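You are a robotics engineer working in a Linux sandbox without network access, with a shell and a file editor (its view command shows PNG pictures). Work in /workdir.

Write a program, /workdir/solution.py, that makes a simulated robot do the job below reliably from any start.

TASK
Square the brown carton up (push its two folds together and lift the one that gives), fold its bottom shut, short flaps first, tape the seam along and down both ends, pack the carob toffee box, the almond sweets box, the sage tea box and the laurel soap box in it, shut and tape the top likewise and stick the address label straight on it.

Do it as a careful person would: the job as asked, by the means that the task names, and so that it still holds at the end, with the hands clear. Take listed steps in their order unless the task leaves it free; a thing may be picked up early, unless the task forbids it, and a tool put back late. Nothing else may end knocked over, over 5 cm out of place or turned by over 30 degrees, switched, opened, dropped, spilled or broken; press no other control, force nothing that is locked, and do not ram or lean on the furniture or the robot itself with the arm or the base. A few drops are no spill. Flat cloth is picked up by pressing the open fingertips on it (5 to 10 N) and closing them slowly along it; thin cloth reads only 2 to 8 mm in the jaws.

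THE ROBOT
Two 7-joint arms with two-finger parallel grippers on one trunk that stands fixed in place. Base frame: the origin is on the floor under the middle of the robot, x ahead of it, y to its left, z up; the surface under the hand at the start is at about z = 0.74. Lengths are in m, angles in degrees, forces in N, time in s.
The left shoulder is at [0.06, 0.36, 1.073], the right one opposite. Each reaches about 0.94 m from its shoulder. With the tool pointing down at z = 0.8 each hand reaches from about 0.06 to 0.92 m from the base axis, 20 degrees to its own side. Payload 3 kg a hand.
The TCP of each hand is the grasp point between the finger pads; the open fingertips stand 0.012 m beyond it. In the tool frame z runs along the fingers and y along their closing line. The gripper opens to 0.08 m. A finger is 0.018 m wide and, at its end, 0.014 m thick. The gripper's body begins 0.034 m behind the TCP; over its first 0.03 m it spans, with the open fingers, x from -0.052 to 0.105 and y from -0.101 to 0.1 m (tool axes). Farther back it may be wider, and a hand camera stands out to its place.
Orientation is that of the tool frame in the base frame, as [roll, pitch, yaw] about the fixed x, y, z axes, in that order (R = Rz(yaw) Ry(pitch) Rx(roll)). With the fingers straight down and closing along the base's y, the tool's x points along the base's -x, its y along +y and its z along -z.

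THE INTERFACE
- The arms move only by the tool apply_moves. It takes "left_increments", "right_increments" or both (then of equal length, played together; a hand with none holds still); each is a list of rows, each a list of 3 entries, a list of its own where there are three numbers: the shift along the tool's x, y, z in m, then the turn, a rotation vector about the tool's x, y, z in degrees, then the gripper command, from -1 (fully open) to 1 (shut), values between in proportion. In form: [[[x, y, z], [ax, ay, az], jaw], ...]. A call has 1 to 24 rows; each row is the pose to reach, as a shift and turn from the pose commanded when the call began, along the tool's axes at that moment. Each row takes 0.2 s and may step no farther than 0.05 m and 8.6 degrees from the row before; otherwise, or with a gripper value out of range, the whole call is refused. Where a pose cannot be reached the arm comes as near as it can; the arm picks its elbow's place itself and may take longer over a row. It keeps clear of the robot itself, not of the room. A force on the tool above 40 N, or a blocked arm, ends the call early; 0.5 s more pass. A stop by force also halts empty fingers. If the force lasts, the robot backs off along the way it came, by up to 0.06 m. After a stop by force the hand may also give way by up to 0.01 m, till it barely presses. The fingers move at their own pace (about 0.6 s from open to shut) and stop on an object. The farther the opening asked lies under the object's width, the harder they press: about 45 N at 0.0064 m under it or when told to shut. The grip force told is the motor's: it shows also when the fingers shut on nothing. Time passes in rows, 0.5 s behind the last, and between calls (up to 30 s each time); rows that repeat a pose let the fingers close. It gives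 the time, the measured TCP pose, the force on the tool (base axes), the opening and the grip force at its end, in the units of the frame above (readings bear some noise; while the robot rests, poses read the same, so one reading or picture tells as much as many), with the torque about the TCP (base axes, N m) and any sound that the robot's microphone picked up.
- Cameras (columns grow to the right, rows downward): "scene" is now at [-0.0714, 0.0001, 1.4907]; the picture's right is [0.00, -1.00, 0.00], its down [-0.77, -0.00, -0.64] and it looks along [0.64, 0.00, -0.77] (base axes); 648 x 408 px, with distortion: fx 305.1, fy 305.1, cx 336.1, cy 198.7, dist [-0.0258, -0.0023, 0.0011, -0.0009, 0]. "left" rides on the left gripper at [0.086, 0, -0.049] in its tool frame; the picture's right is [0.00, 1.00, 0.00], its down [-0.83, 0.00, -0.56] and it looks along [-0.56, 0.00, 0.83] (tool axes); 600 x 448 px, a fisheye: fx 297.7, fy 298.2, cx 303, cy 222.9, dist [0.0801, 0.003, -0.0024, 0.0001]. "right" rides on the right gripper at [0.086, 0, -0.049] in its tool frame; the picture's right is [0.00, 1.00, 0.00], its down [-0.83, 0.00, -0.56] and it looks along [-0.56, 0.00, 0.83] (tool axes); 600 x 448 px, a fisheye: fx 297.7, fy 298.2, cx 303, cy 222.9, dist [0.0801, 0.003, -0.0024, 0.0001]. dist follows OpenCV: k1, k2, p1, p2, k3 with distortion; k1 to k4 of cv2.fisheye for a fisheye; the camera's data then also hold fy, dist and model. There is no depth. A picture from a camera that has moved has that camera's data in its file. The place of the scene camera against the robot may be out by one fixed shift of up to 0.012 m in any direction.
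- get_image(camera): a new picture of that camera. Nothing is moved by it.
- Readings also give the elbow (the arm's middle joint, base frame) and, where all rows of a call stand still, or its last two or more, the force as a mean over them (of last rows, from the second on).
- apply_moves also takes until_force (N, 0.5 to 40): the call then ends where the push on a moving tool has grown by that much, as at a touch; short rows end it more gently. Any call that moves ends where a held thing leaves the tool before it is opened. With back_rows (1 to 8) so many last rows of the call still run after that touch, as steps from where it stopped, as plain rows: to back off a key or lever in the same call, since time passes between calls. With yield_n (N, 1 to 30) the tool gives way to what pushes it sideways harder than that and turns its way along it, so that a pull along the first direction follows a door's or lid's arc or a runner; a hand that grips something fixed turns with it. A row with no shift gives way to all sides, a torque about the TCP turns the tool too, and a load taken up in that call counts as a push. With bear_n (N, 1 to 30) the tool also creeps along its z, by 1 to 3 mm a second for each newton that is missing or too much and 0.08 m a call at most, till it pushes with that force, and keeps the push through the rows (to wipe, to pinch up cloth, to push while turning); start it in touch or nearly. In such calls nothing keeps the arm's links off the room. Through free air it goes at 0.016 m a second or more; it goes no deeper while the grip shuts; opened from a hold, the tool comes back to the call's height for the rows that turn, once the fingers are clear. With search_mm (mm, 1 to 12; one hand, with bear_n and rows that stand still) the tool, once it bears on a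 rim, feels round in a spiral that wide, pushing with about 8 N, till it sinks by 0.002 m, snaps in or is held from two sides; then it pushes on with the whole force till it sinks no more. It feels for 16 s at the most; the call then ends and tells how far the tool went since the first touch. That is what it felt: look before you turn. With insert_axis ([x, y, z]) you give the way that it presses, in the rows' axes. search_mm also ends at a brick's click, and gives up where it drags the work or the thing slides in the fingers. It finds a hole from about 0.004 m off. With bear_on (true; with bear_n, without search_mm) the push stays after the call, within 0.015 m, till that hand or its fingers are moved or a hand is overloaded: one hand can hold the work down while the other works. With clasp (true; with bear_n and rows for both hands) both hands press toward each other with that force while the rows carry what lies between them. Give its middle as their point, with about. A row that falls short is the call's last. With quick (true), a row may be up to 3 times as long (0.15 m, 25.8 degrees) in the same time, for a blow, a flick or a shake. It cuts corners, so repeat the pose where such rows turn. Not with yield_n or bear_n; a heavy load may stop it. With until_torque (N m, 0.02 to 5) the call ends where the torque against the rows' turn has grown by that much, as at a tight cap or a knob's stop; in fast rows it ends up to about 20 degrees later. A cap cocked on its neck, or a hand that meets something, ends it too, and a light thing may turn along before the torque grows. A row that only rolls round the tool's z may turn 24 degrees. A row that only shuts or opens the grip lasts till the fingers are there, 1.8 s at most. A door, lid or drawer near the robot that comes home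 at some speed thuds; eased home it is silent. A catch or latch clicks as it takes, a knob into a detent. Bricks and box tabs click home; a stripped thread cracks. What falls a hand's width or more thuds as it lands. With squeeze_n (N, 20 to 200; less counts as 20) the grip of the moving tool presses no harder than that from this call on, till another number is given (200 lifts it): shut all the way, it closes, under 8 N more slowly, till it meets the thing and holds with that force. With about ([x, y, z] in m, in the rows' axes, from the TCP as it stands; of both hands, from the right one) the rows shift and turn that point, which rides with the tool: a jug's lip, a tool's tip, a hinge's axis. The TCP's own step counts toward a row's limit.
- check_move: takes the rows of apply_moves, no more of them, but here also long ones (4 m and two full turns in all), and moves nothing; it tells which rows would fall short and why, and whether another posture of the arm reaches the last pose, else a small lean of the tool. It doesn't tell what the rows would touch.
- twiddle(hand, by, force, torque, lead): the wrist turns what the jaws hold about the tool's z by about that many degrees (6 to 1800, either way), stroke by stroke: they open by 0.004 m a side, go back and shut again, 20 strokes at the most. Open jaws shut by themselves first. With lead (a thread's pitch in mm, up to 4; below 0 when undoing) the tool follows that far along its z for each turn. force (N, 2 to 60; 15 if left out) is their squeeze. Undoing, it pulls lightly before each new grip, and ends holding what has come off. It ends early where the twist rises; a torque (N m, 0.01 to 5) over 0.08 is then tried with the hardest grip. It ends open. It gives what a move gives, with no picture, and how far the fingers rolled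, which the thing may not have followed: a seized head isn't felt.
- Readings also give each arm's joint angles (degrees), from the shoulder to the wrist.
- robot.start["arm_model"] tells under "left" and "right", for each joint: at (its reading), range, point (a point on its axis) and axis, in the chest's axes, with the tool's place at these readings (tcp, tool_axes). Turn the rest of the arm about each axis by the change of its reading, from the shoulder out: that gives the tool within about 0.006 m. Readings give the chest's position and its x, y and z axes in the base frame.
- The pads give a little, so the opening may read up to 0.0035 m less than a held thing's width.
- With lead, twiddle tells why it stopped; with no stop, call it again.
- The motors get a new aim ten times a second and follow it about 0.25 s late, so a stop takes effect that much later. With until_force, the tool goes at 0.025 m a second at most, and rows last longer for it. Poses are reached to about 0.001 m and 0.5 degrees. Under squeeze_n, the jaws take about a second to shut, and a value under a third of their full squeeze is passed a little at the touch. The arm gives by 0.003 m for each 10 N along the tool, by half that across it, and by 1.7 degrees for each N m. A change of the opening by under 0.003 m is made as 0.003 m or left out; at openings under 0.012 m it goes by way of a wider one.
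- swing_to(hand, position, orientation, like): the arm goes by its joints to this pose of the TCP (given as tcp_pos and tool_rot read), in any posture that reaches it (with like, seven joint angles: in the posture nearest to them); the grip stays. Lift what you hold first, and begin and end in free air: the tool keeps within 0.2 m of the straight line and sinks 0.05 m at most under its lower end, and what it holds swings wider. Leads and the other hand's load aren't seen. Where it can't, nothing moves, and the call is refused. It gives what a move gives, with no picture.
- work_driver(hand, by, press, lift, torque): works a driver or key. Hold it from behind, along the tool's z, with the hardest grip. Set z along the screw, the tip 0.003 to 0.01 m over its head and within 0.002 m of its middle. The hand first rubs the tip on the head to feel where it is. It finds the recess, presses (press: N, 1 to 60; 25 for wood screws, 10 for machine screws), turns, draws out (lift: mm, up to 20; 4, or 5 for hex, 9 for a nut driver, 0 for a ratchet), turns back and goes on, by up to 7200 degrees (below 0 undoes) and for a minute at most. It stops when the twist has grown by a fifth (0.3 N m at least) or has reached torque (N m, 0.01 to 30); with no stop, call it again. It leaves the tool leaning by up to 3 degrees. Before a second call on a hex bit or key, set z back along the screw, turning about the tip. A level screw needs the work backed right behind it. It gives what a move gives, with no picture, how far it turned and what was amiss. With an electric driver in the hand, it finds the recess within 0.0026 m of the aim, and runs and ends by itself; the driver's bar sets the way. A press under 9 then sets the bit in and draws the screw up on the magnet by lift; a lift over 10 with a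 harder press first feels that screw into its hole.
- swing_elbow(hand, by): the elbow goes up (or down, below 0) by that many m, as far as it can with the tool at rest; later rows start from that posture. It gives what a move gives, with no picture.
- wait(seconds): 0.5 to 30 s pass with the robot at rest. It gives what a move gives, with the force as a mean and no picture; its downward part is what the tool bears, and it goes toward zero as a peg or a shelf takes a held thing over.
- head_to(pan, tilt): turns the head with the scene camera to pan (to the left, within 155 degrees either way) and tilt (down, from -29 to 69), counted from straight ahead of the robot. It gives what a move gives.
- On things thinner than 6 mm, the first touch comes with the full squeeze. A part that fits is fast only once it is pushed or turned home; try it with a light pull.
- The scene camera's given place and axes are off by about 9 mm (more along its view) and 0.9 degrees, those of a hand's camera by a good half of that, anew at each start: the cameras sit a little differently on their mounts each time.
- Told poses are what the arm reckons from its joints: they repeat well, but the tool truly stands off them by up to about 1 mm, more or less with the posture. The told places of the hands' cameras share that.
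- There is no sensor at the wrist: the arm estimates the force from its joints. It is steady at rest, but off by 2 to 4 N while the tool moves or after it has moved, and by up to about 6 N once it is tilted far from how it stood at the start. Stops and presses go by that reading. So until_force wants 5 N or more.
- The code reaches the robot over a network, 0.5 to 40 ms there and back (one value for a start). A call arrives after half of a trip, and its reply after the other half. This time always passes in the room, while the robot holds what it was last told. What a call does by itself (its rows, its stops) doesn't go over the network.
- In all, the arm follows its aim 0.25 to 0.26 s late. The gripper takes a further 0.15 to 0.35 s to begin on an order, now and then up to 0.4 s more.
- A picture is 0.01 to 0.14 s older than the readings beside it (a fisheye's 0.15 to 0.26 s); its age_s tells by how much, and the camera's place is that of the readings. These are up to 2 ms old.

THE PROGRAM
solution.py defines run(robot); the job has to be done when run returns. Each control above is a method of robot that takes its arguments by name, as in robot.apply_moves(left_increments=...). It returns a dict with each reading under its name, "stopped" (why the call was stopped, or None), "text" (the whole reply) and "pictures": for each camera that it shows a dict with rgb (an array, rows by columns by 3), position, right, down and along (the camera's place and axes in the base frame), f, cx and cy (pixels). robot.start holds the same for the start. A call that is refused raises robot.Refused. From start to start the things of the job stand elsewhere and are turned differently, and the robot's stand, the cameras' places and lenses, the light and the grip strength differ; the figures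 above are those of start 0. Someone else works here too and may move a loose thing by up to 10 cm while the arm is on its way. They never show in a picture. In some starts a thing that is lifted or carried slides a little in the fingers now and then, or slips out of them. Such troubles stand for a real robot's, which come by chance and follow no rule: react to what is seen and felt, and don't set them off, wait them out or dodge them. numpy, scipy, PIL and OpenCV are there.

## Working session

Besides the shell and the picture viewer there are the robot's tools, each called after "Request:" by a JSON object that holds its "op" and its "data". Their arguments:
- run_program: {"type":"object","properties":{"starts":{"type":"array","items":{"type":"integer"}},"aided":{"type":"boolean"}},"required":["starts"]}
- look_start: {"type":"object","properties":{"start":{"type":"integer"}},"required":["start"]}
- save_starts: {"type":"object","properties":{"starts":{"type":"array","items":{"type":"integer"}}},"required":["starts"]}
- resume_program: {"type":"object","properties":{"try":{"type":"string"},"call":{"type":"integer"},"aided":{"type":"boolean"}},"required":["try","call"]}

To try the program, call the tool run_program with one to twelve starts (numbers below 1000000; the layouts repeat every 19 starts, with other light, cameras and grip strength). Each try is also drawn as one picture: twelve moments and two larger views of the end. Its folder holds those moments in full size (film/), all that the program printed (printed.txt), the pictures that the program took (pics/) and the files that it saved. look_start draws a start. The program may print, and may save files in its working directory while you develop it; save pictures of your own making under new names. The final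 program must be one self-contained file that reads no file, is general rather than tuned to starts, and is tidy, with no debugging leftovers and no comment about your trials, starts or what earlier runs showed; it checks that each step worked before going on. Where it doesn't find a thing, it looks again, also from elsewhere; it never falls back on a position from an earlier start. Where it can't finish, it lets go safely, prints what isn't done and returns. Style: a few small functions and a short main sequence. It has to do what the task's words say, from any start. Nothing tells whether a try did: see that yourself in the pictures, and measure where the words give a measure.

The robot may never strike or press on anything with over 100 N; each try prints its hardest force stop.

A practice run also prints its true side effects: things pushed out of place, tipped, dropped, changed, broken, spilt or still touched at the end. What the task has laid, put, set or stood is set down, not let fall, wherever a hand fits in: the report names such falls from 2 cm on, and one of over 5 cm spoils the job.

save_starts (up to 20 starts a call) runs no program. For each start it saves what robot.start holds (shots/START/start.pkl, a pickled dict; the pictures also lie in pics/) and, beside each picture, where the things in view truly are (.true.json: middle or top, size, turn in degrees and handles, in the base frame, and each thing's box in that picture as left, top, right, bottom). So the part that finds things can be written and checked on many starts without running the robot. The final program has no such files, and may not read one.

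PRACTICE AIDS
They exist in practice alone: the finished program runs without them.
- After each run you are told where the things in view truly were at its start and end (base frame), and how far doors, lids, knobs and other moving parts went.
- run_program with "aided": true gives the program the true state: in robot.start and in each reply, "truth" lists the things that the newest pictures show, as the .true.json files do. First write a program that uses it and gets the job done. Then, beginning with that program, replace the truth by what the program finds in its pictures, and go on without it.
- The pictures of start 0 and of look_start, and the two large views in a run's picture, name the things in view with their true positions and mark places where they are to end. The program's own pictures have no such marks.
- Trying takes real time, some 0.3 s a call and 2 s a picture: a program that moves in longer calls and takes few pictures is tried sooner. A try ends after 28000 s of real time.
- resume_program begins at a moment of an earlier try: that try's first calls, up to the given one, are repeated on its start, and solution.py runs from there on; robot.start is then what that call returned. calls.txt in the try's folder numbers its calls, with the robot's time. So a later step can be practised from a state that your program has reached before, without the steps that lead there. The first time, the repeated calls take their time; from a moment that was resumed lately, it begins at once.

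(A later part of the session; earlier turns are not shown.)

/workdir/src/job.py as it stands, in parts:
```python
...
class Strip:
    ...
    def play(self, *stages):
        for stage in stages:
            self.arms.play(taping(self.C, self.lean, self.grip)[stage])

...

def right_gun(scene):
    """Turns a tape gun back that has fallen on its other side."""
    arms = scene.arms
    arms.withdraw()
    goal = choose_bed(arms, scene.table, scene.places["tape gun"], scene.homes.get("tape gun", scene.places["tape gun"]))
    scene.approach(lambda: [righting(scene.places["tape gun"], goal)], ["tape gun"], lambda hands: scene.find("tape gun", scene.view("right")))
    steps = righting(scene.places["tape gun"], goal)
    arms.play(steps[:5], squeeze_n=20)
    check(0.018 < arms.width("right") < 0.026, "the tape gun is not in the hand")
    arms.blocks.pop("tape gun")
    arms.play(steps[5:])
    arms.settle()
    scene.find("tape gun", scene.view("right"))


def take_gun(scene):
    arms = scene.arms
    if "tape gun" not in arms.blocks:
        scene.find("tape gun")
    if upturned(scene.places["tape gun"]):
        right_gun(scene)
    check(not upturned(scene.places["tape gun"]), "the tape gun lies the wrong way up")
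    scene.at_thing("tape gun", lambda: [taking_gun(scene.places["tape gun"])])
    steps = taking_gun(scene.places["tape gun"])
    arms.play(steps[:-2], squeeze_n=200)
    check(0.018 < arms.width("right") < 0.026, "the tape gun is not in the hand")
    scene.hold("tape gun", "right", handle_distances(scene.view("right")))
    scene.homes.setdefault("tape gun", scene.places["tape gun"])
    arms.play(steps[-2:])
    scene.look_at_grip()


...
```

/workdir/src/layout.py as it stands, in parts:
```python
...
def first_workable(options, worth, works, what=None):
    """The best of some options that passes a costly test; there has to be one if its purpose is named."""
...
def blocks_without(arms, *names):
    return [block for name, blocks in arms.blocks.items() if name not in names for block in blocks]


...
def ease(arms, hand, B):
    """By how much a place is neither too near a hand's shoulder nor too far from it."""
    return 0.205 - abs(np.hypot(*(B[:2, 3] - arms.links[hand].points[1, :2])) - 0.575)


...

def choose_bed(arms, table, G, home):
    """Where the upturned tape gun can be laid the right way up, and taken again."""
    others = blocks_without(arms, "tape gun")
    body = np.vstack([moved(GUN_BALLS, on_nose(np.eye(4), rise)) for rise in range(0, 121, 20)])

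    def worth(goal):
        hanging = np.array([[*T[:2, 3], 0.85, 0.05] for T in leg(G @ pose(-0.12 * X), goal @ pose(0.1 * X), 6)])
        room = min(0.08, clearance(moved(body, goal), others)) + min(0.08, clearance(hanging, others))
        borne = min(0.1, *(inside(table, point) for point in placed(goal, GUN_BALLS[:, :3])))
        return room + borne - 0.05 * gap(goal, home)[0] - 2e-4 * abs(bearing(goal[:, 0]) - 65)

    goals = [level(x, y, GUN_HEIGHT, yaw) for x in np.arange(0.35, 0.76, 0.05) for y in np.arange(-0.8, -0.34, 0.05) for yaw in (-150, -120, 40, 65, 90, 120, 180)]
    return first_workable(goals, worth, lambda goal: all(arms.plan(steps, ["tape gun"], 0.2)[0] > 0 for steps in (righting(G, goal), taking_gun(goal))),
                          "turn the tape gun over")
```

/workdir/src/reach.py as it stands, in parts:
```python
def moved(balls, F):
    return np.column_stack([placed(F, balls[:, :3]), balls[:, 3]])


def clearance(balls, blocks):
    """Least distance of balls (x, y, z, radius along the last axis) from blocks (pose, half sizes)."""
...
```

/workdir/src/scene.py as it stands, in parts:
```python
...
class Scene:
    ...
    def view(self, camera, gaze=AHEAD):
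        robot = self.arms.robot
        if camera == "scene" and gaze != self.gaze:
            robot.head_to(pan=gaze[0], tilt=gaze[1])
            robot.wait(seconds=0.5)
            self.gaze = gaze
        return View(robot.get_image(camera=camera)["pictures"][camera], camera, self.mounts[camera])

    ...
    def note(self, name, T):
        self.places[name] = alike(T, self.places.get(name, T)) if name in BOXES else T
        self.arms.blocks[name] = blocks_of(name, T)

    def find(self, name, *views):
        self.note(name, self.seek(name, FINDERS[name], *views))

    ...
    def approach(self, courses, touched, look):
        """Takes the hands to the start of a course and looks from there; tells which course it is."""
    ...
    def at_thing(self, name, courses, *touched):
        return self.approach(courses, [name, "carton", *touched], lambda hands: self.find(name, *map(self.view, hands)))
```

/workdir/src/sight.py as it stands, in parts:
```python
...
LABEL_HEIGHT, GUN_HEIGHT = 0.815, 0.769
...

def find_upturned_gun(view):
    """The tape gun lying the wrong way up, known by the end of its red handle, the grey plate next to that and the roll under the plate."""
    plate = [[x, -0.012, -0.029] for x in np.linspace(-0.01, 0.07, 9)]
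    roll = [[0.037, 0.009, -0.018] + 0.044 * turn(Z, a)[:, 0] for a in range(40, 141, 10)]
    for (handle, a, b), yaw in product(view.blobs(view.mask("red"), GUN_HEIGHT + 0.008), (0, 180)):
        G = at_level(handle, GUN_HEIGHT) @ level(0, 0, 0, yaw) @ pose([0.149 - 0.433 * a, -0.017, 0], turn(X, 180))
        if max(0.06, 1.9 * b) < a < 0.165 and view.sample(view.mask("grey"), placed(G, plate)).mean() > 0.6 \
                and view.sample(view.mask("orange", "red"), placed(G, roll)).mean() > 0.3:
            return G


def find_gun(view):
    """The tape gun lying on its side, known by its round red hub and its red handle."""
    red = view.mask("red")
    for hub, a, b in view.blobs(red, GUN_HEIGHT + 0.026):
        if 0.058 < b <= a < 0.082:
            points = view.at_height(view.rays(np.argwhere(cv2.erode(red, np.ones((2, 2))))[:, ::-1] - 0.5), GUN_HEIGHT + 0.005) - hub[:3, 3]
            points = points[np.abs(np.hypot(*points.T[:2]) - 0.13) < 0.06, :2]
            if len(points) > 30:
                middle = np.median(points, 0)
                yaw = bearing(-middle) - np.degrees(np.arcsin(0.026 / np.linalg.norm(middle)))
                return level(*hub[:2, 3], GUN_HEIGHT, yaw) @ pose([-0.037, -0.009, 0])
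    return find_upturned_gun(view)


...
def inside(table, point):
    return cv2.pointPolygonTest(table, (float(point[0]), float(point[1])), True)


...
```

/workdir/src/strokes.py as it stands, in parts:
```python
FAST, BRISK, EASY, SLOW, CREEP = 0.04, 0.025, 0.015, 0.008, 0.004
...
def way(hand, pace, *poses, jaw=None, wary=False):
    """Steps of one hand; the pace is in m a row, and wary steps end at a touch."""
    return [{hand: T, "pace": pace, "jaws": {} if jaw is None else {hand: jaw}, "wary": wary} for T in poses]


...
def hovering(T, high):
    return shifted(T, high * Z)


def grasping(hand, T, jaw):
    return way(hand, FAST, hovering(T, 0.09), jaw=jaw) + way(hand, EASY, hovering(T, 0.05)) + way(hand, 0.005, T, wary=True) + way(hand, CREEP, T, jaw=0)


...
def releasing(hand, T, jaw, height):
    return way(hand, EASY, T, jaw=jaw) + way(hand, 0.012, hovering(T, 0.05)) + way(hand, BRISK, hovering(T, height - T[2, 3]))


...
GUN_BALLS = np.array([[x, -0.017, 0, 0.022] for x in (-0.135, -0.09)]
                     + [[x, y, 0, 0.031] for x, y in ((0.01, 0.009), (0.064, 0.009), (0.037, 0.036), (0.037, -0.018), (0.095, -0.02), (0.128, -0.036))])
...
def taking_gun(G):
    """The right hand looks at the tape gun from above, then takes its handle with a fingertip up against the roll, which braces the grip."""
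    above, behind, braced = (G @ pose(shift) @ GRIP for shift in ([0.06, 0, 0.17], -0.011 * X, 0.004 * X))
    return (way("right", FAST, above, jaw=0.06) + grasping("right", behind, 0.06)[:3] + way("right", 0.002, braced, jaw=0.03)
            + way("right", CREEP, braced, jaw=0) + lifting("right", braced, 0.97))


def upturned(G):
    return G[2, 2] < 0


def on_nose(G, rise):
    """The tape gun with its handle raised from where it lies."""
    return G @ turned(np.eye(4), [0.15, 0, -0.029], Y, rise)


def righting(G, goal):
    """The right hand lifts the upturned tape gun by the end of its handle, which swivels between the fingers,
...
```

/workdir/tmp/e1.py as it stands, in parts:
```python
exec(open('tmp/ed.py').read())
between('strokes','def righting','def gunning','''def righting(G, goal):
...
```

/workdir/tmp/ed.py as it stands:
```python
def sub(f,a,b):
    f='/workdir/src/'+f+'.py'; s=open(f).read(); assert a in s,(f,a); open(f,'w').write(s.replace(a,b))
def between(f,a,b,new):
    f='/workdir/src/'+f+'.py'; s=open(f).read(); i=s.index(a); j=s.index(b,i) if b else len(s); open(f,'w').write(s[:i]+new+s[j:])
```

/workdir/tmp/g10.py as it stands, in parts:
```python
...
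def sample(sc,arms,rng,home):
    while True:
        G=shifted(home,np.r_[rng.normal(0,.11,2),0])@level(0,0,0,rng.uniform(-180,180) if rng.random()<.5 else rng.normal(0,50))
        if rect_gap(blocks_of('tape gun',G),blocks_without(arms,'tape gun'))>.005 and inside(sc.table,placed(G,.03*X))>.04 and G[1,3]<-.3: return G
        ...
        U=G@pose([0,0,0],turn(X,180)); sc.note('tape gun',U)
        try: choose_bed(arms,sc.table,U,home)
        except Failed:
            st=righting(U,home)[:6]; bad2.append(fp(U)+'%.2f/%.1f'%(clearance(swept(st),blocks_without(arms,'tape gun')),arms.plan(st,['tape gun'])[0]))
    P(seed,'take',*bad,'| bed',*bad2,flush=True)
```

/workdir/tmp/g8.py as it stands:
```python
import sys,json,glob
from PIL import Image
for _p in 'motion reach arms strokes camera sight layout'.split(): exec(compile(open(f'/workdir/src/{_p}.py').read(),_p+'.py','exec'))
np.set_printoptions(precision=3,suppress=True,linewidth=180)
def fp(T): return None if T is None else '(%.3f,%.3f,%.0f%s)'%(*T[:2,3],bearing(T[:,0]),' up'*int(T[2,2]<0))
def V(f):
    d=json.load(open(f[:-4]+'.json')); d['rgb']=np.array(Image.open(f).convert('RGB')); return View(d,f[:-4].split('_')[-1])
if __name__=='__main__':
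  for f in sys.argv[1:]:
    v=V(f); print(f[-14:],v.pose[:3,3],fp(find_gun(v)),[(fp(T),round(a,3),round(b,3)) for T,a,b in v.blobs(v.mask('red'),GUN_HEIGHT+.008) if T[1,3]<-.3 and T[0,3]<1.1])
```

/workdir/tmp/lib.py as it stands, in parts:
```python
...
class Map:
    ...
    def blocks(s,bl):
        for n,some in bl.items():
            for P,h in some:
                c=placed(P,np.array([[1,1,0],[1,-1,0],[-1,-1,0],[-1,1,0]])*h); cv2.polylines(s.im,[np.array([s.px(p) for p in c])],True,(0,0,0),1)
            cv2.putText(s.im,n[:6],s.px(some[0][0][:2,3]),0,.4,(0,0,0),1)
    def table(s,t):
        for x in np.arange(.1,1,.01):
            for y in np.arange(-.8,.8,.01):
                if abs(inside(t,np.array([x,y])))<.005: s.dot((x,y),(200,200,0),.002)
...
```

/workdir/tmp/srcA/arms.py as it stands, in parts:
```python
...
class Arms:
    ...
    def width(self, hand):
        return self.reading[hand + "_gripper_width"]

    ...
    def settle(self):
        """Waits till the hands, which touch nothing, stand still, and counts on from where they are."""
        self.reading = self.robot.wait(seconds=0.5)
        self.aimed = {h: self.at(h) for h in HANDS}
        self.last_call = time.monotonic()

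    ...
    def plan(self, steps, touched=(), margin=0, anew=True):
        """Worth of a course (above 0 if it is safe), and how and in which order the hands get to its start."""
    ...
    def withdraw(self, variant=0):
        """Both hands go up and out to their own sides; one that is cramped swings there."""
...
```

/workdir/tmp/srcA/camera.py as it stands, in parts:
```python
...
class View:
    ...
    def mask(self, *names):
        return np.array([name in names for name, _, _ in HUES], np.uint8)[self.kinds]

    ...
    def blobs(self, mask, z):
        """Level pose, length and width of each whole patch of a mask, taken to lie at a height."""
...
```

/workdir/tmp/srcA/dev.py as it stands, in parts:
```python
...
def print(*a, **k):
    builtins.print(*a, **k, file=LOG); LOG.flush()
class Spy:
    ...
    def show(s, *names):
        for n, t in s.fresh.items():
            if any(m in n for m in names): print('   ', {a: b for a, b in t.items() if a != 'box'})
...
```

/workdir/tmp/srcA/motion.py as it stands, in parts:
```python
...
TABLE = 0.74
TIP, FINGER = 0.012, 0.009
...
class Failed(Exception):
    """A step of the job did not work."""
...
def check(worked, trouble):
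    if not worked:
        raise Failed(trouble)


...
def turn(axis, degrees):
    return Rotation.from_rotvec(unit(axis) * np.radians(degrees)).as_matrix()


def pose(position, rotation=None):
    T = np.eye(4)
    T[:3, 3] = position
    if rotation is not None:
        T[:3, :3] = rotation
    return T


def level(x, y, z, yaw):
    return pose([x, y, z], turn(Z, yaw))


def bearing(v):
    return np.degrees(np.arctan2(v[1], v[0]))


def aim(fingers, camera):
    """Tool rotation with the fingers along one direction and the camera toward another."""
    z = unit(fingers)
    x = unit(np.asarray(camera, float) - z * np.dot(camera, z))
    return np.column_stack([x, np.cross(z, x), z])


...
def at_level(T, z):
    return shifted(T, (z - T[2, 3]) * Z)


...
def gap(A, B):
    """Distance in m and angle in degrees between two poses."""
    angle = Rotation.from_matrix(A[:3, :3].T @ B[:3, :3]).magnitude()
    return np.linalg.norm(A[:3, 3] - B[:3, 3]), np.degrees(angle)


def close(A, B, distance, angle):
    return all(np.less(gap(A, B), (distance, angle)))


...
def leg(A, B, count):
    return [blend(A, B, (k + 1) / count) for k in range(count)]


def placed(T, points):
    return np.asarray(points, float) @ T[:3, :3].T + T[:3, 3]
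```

```bash
cd /workdir && export OMP_NUM_THREADS=1 && cp -r src tmp/src_103 && cat > tmp/e.py <<'E'
exec(open('tmp/ed.py').read())
between('sight','def find_upturned_gun(view):','def find_gun(view):','''def find_fallen_gun(view):
    """The tape gun upturned or on its edge, known by the end of its red handle and by where its grey plate and its roll show."""
    def shows(G, points, *hues):
        return view.sample(view.mask(*hues), placed(G, points)).mean()

    plate = [[x, -0.012, -0.029] for x in np.linspace(-0.01, 0.07, 9)]
    roll = np.array([[0.037, 0.009, 0] + 0.044 * turn(Z, a)[:, 0] for a in range(40, 141, 10)])
    lines = [at_level(handle, GUN_HEIGHT) @ level(0, 0, 0, yaw) @ pose((0.149 - 0.433 * a) * X)
             for handle, a, b in view.blobs(view.mask("red"), GUN_HEIGHT + 0.008) if max(0.06, 1.9 * b) < a < 0.165 for yaw in (0, 180)]
    for G in [F @ pose(-0.017 * Y, turn(X, 180)) for F in lines]:
        if shows(G, plate, "grey") > 0.6 and shows(G, roll - 0.018 * Z, "orange", "red") > 0.3:
            return G
    for G in [F @ pose(0.015 * Z, turn(X, 90)) for F in lines]:
        if shows(G, roll, "orange") > 0.8:
            return G


''')
sub('sight','return find_upturned_gun(view)','return find_fallen_gun(view)')
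between('strokes','def upturned(G):','def on_nose','''def toppling(G, side):
    """The right fingers push over the tape gun that stands on its edge."""
    def tips(out, height):
        return at_level(pose(placed(G, [0.037, 0, side * out]), aim(-Z, -G[:3, 0])), TABLE + TIP + height)

    return (way("right", FAST, tips(0, 0.27), jaw=0.022) + way("right", EASY, tips(0.075, 0.14))
            + way("right", 0.005, tips(0.075, 0.082), tips(-0.02, 0.082), wary=True) + way("right", EASY, tips(-0.02, 0.22)))


def sliding(G, goal, side):
    """The right hand takes the upturned tape gun by its handle and slides it over the table."""
    track = [F @ pose([-0.05, -0.017, -0.005], aim(Z, side * X)) for F in [G, *leg(G, goal, 4)]]
    return (way("right", FAST, hovering(track[0], 0.22), jaw=0.06) + grasping("right", track[0], 0.06)
            + way("right", SLOW, *(hovering(T, 0.002) for T in track)) + releasing("right", track[-1], 0.06, 1.0))


''')
between('layout','def choose_bed(',None,'''def choose_bed(arms, table, G):
    """The way, if there is one, to lay the upturned tape gun the right way up where it can be taken again."""
    others = blocks_without(arms, "tape gun")
    body = np.vstack([moved(GUN_BALLS, on_nose(np.eye(4), rise)) for rise in range(0, 121, 20)])

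    def worth(goal):
        hanging = np.array([[*T[:2, 3], 0.85, 0.05] for T in leg(G @ pose(-0.12 * X), goal @ pose(0.1 * X), 6)])
        room = min(0.08, clearance(moved(body, goal), others)) + min(0.08, clearance(hanging, others))
        borne = min(0.1, *(inside(table, point) for point in placed(goal, GUN_BALLS[:, :3])))
        return room + borne + 0.05 * ease(arms, "right", goal) - 0.02 * gap(goal, G)[0] - 2e-4 * abs(bearing(goal[:, 0]) - 65)

    goals = [level(x, y, GUN_HEIGHT, yaw) for x in np.arange(0.35, 0.76, 0.05) for y in np.arange(-0.8, -0.34, 0.05) for yaw in (-150, -120, 40, 65, 90, 120, 180)]
    goal = first_workable(goals, worth, lambda goal: all(arms.plan(steps, ["tape gun"], 0.2)[0] > 0 for steps in (righting(G, goal), taking_gun(goal))))
    return None if goal is None else partial(righting, goal=goal)


def choose_slide(arms, table, G):
    """The way to slide the upturned tape gun to where there is more room for turning it over."""
    others = blocks_without(arms, "tape gun")

    def worth(option):
        goal = option[0]
        passing = min(clearance(moved(GUN_BALLS, F), others) for F in leg(G, goal, 6))
        borne = min(0.1, *(inside(table, point) for point in placed(goal, GUN_BALLS[:, :3])))
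        room = min(0.12, clearance(moved(GUN_BALLS, goal), others))
        return 3 * min(0.01, passing) + room + borne + 0.1 * ease(arms, "right", goal @ pose(-0.1 * X)) - 3e-4 * abs(bearing(goal[:, 0]) - 60)

    options = [(level(x, y, GUN_HEIGHT, yaw) @ pose([0, 0, 0], turn(X, 180)), side)
               for x in (0.45, 0.55, 0.65) for y in (-0.75, -0.65, -0.55) for yaw in range(0, 211, 35) for side in (1, -1)]
    goal, side = first_workable(options, worth, lambda option: arms.plan(sliding(G, *option), ["tape gun"])[0] > 0, "turn the tape gun over")
    return partial(sliding, goal=goal, side=side)


def choose_remedy(arms, table, G):
    """The next stroke, as a function of its pose, toward laying a fallen tape gun the right way up."""
    if G[2, 2] < -0.5:
        return choose_bed(arms, table, G) or choose_slide(arms, table, G)
    return partial(toppling, side=first_workable((1, -1), float, lambda side: arms.plan(toppling(G, side), ["tape gun"])[0] > 0, "push the tape gun over"))
''')
between('job','def right_gun(scene):','    scene.at_thing("tape gun", lambda: [taking_gun','''def right_gun(scene):
    """Lays a tape gun that has fallen on its edge or its other side the right way up."""
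    def look(hands):
        scene.find("tape gun", scene.view("right"))
        check(close(scene.places["tape gun"], G, 0.1, 45), "the tape gun does not lie as it seemed to")

    arms = scene.arms
    for _ in range(5):
        G = scene.places["tape gun"]
        if G[2, 2] > 0.5:
            return
        arms.withdraw()
        remedy = choose_remedy(arms, scene.table, G)
        scene.approach(lambda: [remedy(scene.places["tape gun"])], ["tape gun"], look)
        steps = remedy(scene.places["tape gun"])
        arms.blocks.pop("tape gun")
        arms.play(steps[:5], squeeze_n=20)
        check(0.018 < arms.width("right") < 0.026, "the tape gun is not in the hand")
        arms.play(steps[5:])
        arms.settle()
        scene.find("tape gun", scene.view("right"))
    raise Failed("the tape gun lies the wrong way up")


def take_gun(scene):
    arms = scene.arms
    if "tape gun" not in arms.blocks:
        scene.find("tape gun")
    right_gun(scene)
''')
E
python3 tmp/e.py; grep -n "upturned(" src/*.py
python3 - <<'E'
s=open('/workdir/tmp/g10.py').read()
i=s.index("        try: choose_bed"); j=s.index("    P(seed,'take'")
s=s[:i]+'''        try:
            r=choose_remedy(arms,sc.table,U)
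            if r.func is sliding:
                N=r.keywords['goal']; sc.note('tape gun',N); bad2.append('slid'+fp(N)+('' if choose_bed(arms,sc.table,N) else 'NOBED'))
        except Failed: bad2.append('FAIL'+fp(U))
        try: E=G@pose(.015*Z,turn(X,90)); sc.note('tape gun',E); choose_remedy(arms,sc.table,E)
        except Failed: bad2.append('EDGE'+fp(U))
'''+s[j:]
open('/workdir/tmp/g10.py','w').write(s)
E
cat > tmp/g9.py <<'E'
exec(open('/workdir/tmp/g8.py').read().split("if __name__")[0])
def fq(T): return T is not None and fp(T)+'%.0f'%T[2,2]
for d,lo in (('104_start89',66),):
    fs=[f for f in sorted(glob.glob(f'runs/{d}/pics/*.png')) if int(f.split('/')[-1].split('_')[0])>lo][:14]
    print(d,[(f.split('/')[-1][:5],fq(find_gun(V(f)))) for f in fs],flush=True)
n=0; bad=[]
for d in sorted(glob.glob('runs/103_start*'))+sorted(glob.glob('runs/097_start*')):
    for f in sorted(glob.glob(d+'/pics/*.png')):
        if 'left' in f: continue
        n+=1; G=find_gun(V(f))
        if G is not None and abs(G[2,2])<.5: bad.append((f[5:8]+f[14:16]+f[21:28],fq(G)))
print(n,len(bad),bad[:30])
E
(timeout 570 python3 tmp/g9.py > tmp/sc.txt 2>&1 &  timeout 1500 python3 tmp/g10.py 0 18 > tmp/sa.txt 2>&1 & sleep 300); cat tmp/sc.txt tmp/sa.txt
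```

```text
104_start89 [('068_r', False), ('071_r', False), ('080_s', False), ('089_s', False), ('093_s', False), ('096_s', False), ('099_s', False), ('102_s', False), ('105_l', '(0.577,-0.300,10)0'), ('109_l', False), ('112_r', False), ('116_r', False), ('119_r', False), ('129_s', False)]
2474 2 [('09781/383_sc', '(0.813,-0.574,-44)0'), ('09781/384_sc', '(0.813,-0.574,-43)0')]
0 take | bed
1 take (0.680,-0.896,-20)0.28 | bed EDGE(0.680,-0.896,-20) slid(0.550,-0.650,70)
2 take | bed FAIL(0.341,-0.458,25) EDGE(0.453,-0.432,19) slid(0.550,-0.650,70)
3 take | bed
4 take | bed FAIL(0.346,-0.425,18) slid(0.550,-0.650,70) slid(0.550,-0.650,70)
5 take (0.335,-0.395,-94)0.02 | bed slid(0.550,-0.650,70) slid(0.550,-0.650,70) slid(0.550,-0.750,0) EDGE(0.335,-0.395,-94)
6 take (0.763,-0.736,79)0.10 | bed slid(0.550,-0.650,70) EDGE(0.763,-0.736,79) slid(0.550,-0.650,70)
7 take | bed
8 take | bed slid(0.550,-0.650,70)
9 take | bed slid(0.550,-0.550,70)
10 take | bed FAIL(0.351,-0.468,-14) slid(0.550,-0.650,70) slid(0.550,-0.650,70)
11 take | bed FAIL(0.486,-0.423,-5)
12 take | bed
13 take | bed FAIL(0.590,-0.324,17)
14 take | bed slid(0.550,-0.750,0) slid(0.550,-0.750,35) slid(0.550,-0.750,35)
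15 take | bed
```

```bash
cd /workdir && ls src tmp | head -100 && wc -l src/*.py && cat tmp/sa.txt | tail -30 && ps aux | grep python | head
```

```text
src:
arms.py
camera.py
dev.py
devrun.py
job.py
layout.py
main.py
motion.py
reach.py
scene.py
sight.py
strokes.py

tmp:
R-25.pkl
R0.pkl
R1.pkl
Rc.pkl
WO0.pkl
WO1.pkl
WO10.pkl
WO11.pkl
WO12.pkl
WO13.pkl
WO14.pkl
WO15.pkl
WO16.pkl
WO17.pkl
WO18.pkl
WO2.pkl
WO3.pkl
WO4.pkl
WO5.pkl
WO6.pkl
WO7.pkl
WO8.pkl
WO9.pkl
a.jpg
a.png
b.jpg
b.py
b1.py
b2.py
b3.py
b4.py
b5.py
bench0.pkl
bench1.pkl
bench10.pkl
bench11.pkl
bench12.pkl
bench13.pkl
bench14.pkl
bench15.pkl
bench16.pkl
bench17.pkl
bench18.pkl
bench2.pkl
bench3.pkl
bench4.pkl
bench5.pkl
bench6.pkl
bench7.pkl
bench8.pkl
bench9.pkl
c1.py
cal.py
cal2.py
cal3.py
cl.sh
col.py
col2.py
d1.py
e.py
e1.py
e2.py
ed.py
ev.py
ev2.py
f1.py
files.txt
final_094.py
final_097.py
final_103.py
found.pkl
g1.py
g10.py
g15.png
g2.py
g29.png
g3.py
g4.py
g5.py
g6.py
g7.py
g8.py
g9.py
h1.py
h2.py
   179 src/arms.py
   146 src/camera.py
    57 src/dev.py
    68 src/devrun.py
   482 src/job.py
   325 src/layout.py
    12 src/main.py
   105 src/motion.py
   142 src/reach.py
   153 src/scene.py
   182 src/sight.py
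   320 src/strokes.py
  2171 total
0 take | bed
1 take (0.680,-0.896,-20)0.28 | bed EDGE(0.680,-0.896,-20) slid(0.550,-0.650,70)
2 take | bed FAIL(0.341,-0.458,25) EDGE(0.453,-0.432,19) slid(0.550,-0.650,70)
3 take | bed
4 take | bed FAIL(0.346,-0.425,18) slid(0.550,-0.650,70) slid(0.550,-0.650,70)
5 take (0.335,-0.395,-94)0.02 | bed slid(0.550,-0.650,70) slid(0.550,-0.650,70) slid(0.550,-0.750,0) EDGE(0.335,-0.395,-94)
6 take (0.763,-0.736,79)0.10 | bed slid(0.550,-0.650,70) EDGE(0.763,-0.736,79) slid(0.550,-0.650,70)
7 take | bed
8 take | bed slid(0.550,-0.650,70)
9 take | bed slid(0.550,-0.550,70)
10 take | bed FAIL(0.351,-0.468,-14) slid(0.550,-0.650,70) slid(0.550,-0.650,70)
11 take | bed FAIL(0.486,-0.423,-5)
12 take | bed
13 take | bed FAIL(0.590,-0.324,17)
14 take | bed slid(0.550,-0.750,0) slid(0.550,-0.750,35) slid(0.550,-0.750,35)
15 take | bed
16 take (0.460,-0.371,51)carton | bed EDGE(0.460,-0.371,51) slid(0.550,-0.550,70)
agent     6086  0.0  0.0   7696  3244 ?        S    10:51   0:00 timeout 1500 python3 tmp/g10.py 0 18
agent     6113  0.0  0.0   4320  2624 ?        S    10:57   0:00 grep python
```

```bash
cd /workdir && cat src/sight.py
```

```text
BOXES = {"carob toffee box": (0.08, 0.05, 0.032), "almond sweets box": (0.08, 0.052, 0.036),
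         "sage tea box": (0.07, 0.048, 0.04), "laurel soap box": (0.075, 0.05, 0.03)}
LABEL_HEIGHT, GUN_HEIGHT = 0.815, 0.769
GRID = np.stack(np.meshgrid(np.arange(0.1, 1.2, 0.005), np.arange(-1.0, 0.8, 0.005), [TABLE], indexing="ij"), -1)[:, :, 0]


def white_patches(view, z, length, width, slack):
    """Poses of the white patches of about a size, the best match first."""
    white = (view.light > 0.2) & (view.mask("table") == 0)
    found = [(max(abs(a / length - 1), abs(b / width - 1)), T) for T, a, b in view.blobs(white.astype(np.uint8), z)]
    return [T for off, T in sorted(found, key=lambda patch: patch[0]) if off < slack]


def find_box(view, name, slack=0.16, floor=TABLE):
    """The middle of a box's top, known by the white oval on it and the colour around that."""
    length, width, height = BOXES[name]
    ring = [[r * length * np.cos(a), r * width * np.sin(a), 0] for r in (0.48, 0.55, 0.62, 0.7) for a in np.arange(0, 6.28, 0.2)]
    for T in white_patches(view, floor + height, 0.89 * length, 0.76 * width, slack):
        votes = {other: view.sample(view.mask(other), placed(T, ring)).sum() for other in BOXES}
        if max(votes, key=votes.get) == name and votes[name] > 6:
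            return T


def find_label(view, slack=0.12):
    """The middle of the label on its feeder, x toward the feeder's back."""
    for T in white_patches(view, LABEL_HEIGHT, 0.132, 0.088, slack):
        behind, before = (np.median(view.sample(view.light, placed(T, [[s * 0.068, y, 0] for y in (-0.02, 0, 0.02)]))) for s in (1, -1))
        if min(behind, before) < -0.3:
            return T if T[0, 0] > 0 else T @ level(0, 0, 0, 180)


def match_label(view, near):
    """The pose near another at which the label's rim shows best, white within and darker without."""
    def rim(out):
        return ([[x, g * (0.038 + out), 0] for x in np.linspace(-0.03, 0.05, 9) for g in (1, -1)]
                + [[0.057 + out, y, 0] for y in np.linspace(-0.03, 0.03, 9)])

    shifts = np.arange(-0.021, 0.022, 0.003)
    tries = [near @ level(x, y, 0, yaw) for x in shifts for y in shifts for yaw in range(-24, 25, 2)]
    inner, outer = (view.sample(view.light, np.array([placed(T, rim(out)) for T in tries])) for out in (-0.002, 0.002))
    shown = np.clip((inner - outer) / 0.3, 0, 1).mean(1)
    best = [T for T, share in zip(tries, shown) if share > max(0.6, shown.max() - 0.03)]
    return reduce(lambda mean, k: blend(mean, best[k], 1 / (k + 1)), range(len(best)), near) if best else None


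def find_label_grip(view, tool, grip):
    """The turn and shift of the hand with which the label in it hangs true; it may have slid."""
    usual = tool @ np.linalg.inv(grip)
    hanging = level(*usual[:3, 3], bearing(usual[:, 2])) @ pose([0.034, 0, -0.048], turn(Y, 57))
    found = match_label(view, hanging)
    if found is not None:
        off = np.linalg.inv(hanging) @ found
        return np.linalg.inv(usual) @ hanging @ np.linalg.inv(level(0, off[1, 3], 0, bearing(off[:, 0]))) @ np.linalg.inv(hanging) @ tool


def find_fallen_gun(view):
    """The tape gun upturned or on its edge, known by the end of its red handle and by where its grey plate and its roll show."""
    def shows(G, points, *hues):
        return view.sample(view.mask(*hues), placed(G, points)).mean()

    plate = [[x, -0.012, -0.029] for x in np.linspace(-0.01, 0.07, 9)]
    roll = np.array([[0.037, 0.009, 0] + 0.044 * turn(Z, a)[:, 0] for a in range(40, 141, 10)])
    lines = [at_level(handle, GUN_HEIGHT) @ level(0, 0, 0, yaw) @ pose((0.149 - 0.433 * a) * X)
             for handle, a, b in view.blobs(view.mask("red"), GUN_HEIGHT + 0.008) if max(0.06, 1.9 * b) < a < 0.165 for yaw in (0, 180)]
    for G in [F @ pose(-0.017 * Y, turn(X, 180)) for F in lines]:
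        if shows(G, plate, "grey") > 0.6 and shows(G, roll - 0.018 * Z, "orange", "red") > 0.3:
            return G
    for G in [F @ pose(0.015 * Z, turn(X, 90)) for F in lines]:
        if shows(G, roll, "orange") > 0.8:
            return G


def find_gun(view):
    """The tape gun lying on its side, known by its round red hub and its red handle."""
    red = view.mask("red")
    for hub, a, b in view.blobs(red, GUN_HEIGHT + 0.026):
        if 0.058 < b <= a < 0.082:
            points = view.at_height(view.rays(np.argwhere(cv2.erode(red, np.ones((2, 2))))[:, ::-1] - 0.5), GUN_HEIGHT + 0.005) - hub[:3, 3]
            points = points[np.abs(np.hypot(*points.T[:2]) - 0.13) < 0.06, :2]
            if len(points) > 30:
                middle = np.median(points, 0)
                yaw = bearing(-middle) - np.degrees(np.arcsin(0.026 / np.linalg.norm(middle)))
                return level(*hub[:2, 3], GUN_HEIGHT, yaw) @ pose([-0.037, -0.009, 0])
    return find_fallen_gun(view)


def handle_distances(view):
    """How far three stretches of the held tape gun's handle are from the hand's camera, by how wide they look."""
    r, g, b = view.rgb.transpose(2, 0, 1)
    parts = cv2.connectedComponents(((r > 1.45 * np.maximum(g, b)) & (g < 1.3 * b + 4)).astype(np.uint8))[1]
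    widths = np.sum(parts[40:280] == max(1, parts[200, 303]), axis=1).reshape(3, -1)
    return 0.022 * view.lens[0, 0] / (1 + np.median(widths, 1))


def find_strip(view, C):
    """True if the seam of the carton with this rim shows tape all along."""
    seam = [[s, n, 0.002] for s in np.linspace(-0.085, 0.085, 12) for n in (-0.012, -0.006, 0.006, 0.012)]
    return view.sample(view.mask("orange"), placed(C, seam)).mean() > 0.65 or None


def patches(mask, grain):
    """Outlines in the base frame of the patches of a mask over the grid, without specks up to a size in cells."""
    mask = cv2.morphologyEx(cv2.morphologyEx(mask, cv2.MORPH_CLOSE, np.ones((3, 3))), cv2.MORPH_OPEN, np.ones((grain, grain)))
    rims = cv2.findContours(mask, cv2.RETR_EXTERNAL, cv2.CHAIN_APPROX_SIMPLE)[0]
    return [GRID[rim[:, 0, 1], rim[:, 0, 0], :2].astype(np.float32) for rim in rims]


def find_table(view):
    """The outline of the table's top."""
    green = [rim for rim in patches(view.sample(view.mask("table"), GRID), 15) if cv2.contourArea(rim) > 0.02]
    return cv2.convexHull(np.vstack(green)) if green else None


def inside(table, point):
    return cv2.pointPolygonTest(table, (float(point[0]), float(point[1])), True)


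def find_leaflet(view, table):
    """The middle of the leaflet's foot: the near edge of the large pale patch that stands on the table."""
    pale = view.sample(view.mask("grey") & (view.light > -0.1), GRID)
    pale[pale > 0] = [inside(table, point) > 0.04 for point in GRID[pale > 0]]
    hulls = [cv2.convexHull(rim) for rim in patches(pale, 1)]
    hull = max(hulls, key=cv2.contourArea, default=np.zeros((1, 1, 2), np.float32))
    corners = cv2.approxPolyDP(hull, 0.012, True)[:, 0]
    ends = max(zip(corners, np.roll(corners, 1, 0)), key=lambda ends: ends[1][1] - ends[0][1])
    if ends[1][1] - ends[0][1] > 0.2:
        return level(*np.mean(ends, 0), TABLE, bearing(ends[1] - ends[0]) - 90)


def fit_carton(views, shape, guess, spread):
    """Values of a shape that match the carton's outline, and the share of that which they explain; the scene camera may be a little out."""
    def misses(values, edges):
        solids = shape(*values[2:])
        return [silhouette_misses(solids + np.r_[values[:2], 0] * (view.camera == "scene"), view.pose, rays) for view, rays in zip(views, edges)]

    around = [view.card[np.hypot(*(view.at_height(view.card, TABLE + 0.05)[:, :2] - guess[:2]).T) < 0.33] for view in views]
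    gates = [30 / np.linalg.norm(view.pose[:3, 3] - [*guess[:2], TABLE]) for view in views]
    guess = np.r_[0.0, 0.0, guess]
    near = [rays[miss < gate] for rays, miss, gate in zip(around, misses(guess, around), gates)]
    values = fit(lambda values: np.concatenate(misses(values, near)), guess, np.r_[0.002, 0.002, spread])
    left = np.concatenate(misses(values, around))
    return values[2:], np.sum(np.abs(left) < 2) / max(len(left), 100)


def find_flat(views):
    """The middle of the flat carton's lowest wall, x toward the fold that gives; the slots between the flaps tell which that is."""
    card = np.max([view.sample(view.mask("card"), GRID + 0.01 * Z) for view in views], 0)
    for rim in sorted((r for r in patches(card, 13) if 0.04 < cv2.contourArea(r) < 0.12), key=lambda r: abs(cv2.contourArea(r) - 0.083)):
        middle, sides, yaw = cv2.minAreaRect(rim)
        slots = [[[0.05 + x, y, 0.012] for x in np.arange(-0.008, 0.009, 0.002)] for y in (-0.1, -0.08, -0.06, 0.06, 0.08, 0.1)]
        options = []
        for yaw in yaw + 90 * (sides[0] < sides[1]) + np.array([0, 180]):
            values, share = fit_carton(views, lambda *v: lying(*v, 2), [*placed(level(*middle, 0, yaw), -0.075 * X)[:2], yaw], [0.05, 0.05, 10])
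            F = level(*values[:2], TABLE, values[2])
            options.append((sum(np.ptp(view.sample(view.light, placed(F, slots)), axis=1).sum() for view in views), share, F))
        _, share, F = max(options, key=lambda option: option[0])
        if share > 0.5:
            return F


FINDERS = {"label": find_label, "tape gun": find_gun, **{name: partial(find_box, name=name) for name in BOXES}}


def camera_mounts(views, places):
    """How the cameras really sit on their mounts, from the white patches that they see from many sides."""
    names = ["label", *BOXES]
    seen = [(view, k, FINDERS[name](view, slack=0.09)) for view in views for k, name in enumerate(names)]
    seen = [(view, k, unit(placed(np.linalg.inv(view.pose), T[:3, 3]))) for view, k, T in seen if T is not None]

    def mounts(values):
        return dict(zip(CAMERAS, map(nudge, values[:18].reshape(3, 6))))

    def misses(values):
        mount, points = mounts(values), np.column_stack([values[18:].reshape(-1, 2), [places[name][2, 3] for name in names]])
        return 1500 * np.concatenate([unit(placed(np.linalg.inv(view.told @ mount[view.camera]), points[k])) - ray for view, k, ray in seen])

    if min(sum(view.camera == camera for view, _, _ in seen) for camera in CAMERAS) < 3:
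        raise Failed("the cameras see too little to be set against each other")
    spread = np.r_[np.repeat([0.004, 0.008, 0.004, 0.008, 0.01, 0.012], 3), [0.05] * 10]
    return mounts(fit(misses, np.r_[np.zeros(18), np.ravel([places[name][:2, 3] for name in names])], spread, (30, 3, 1)))
```

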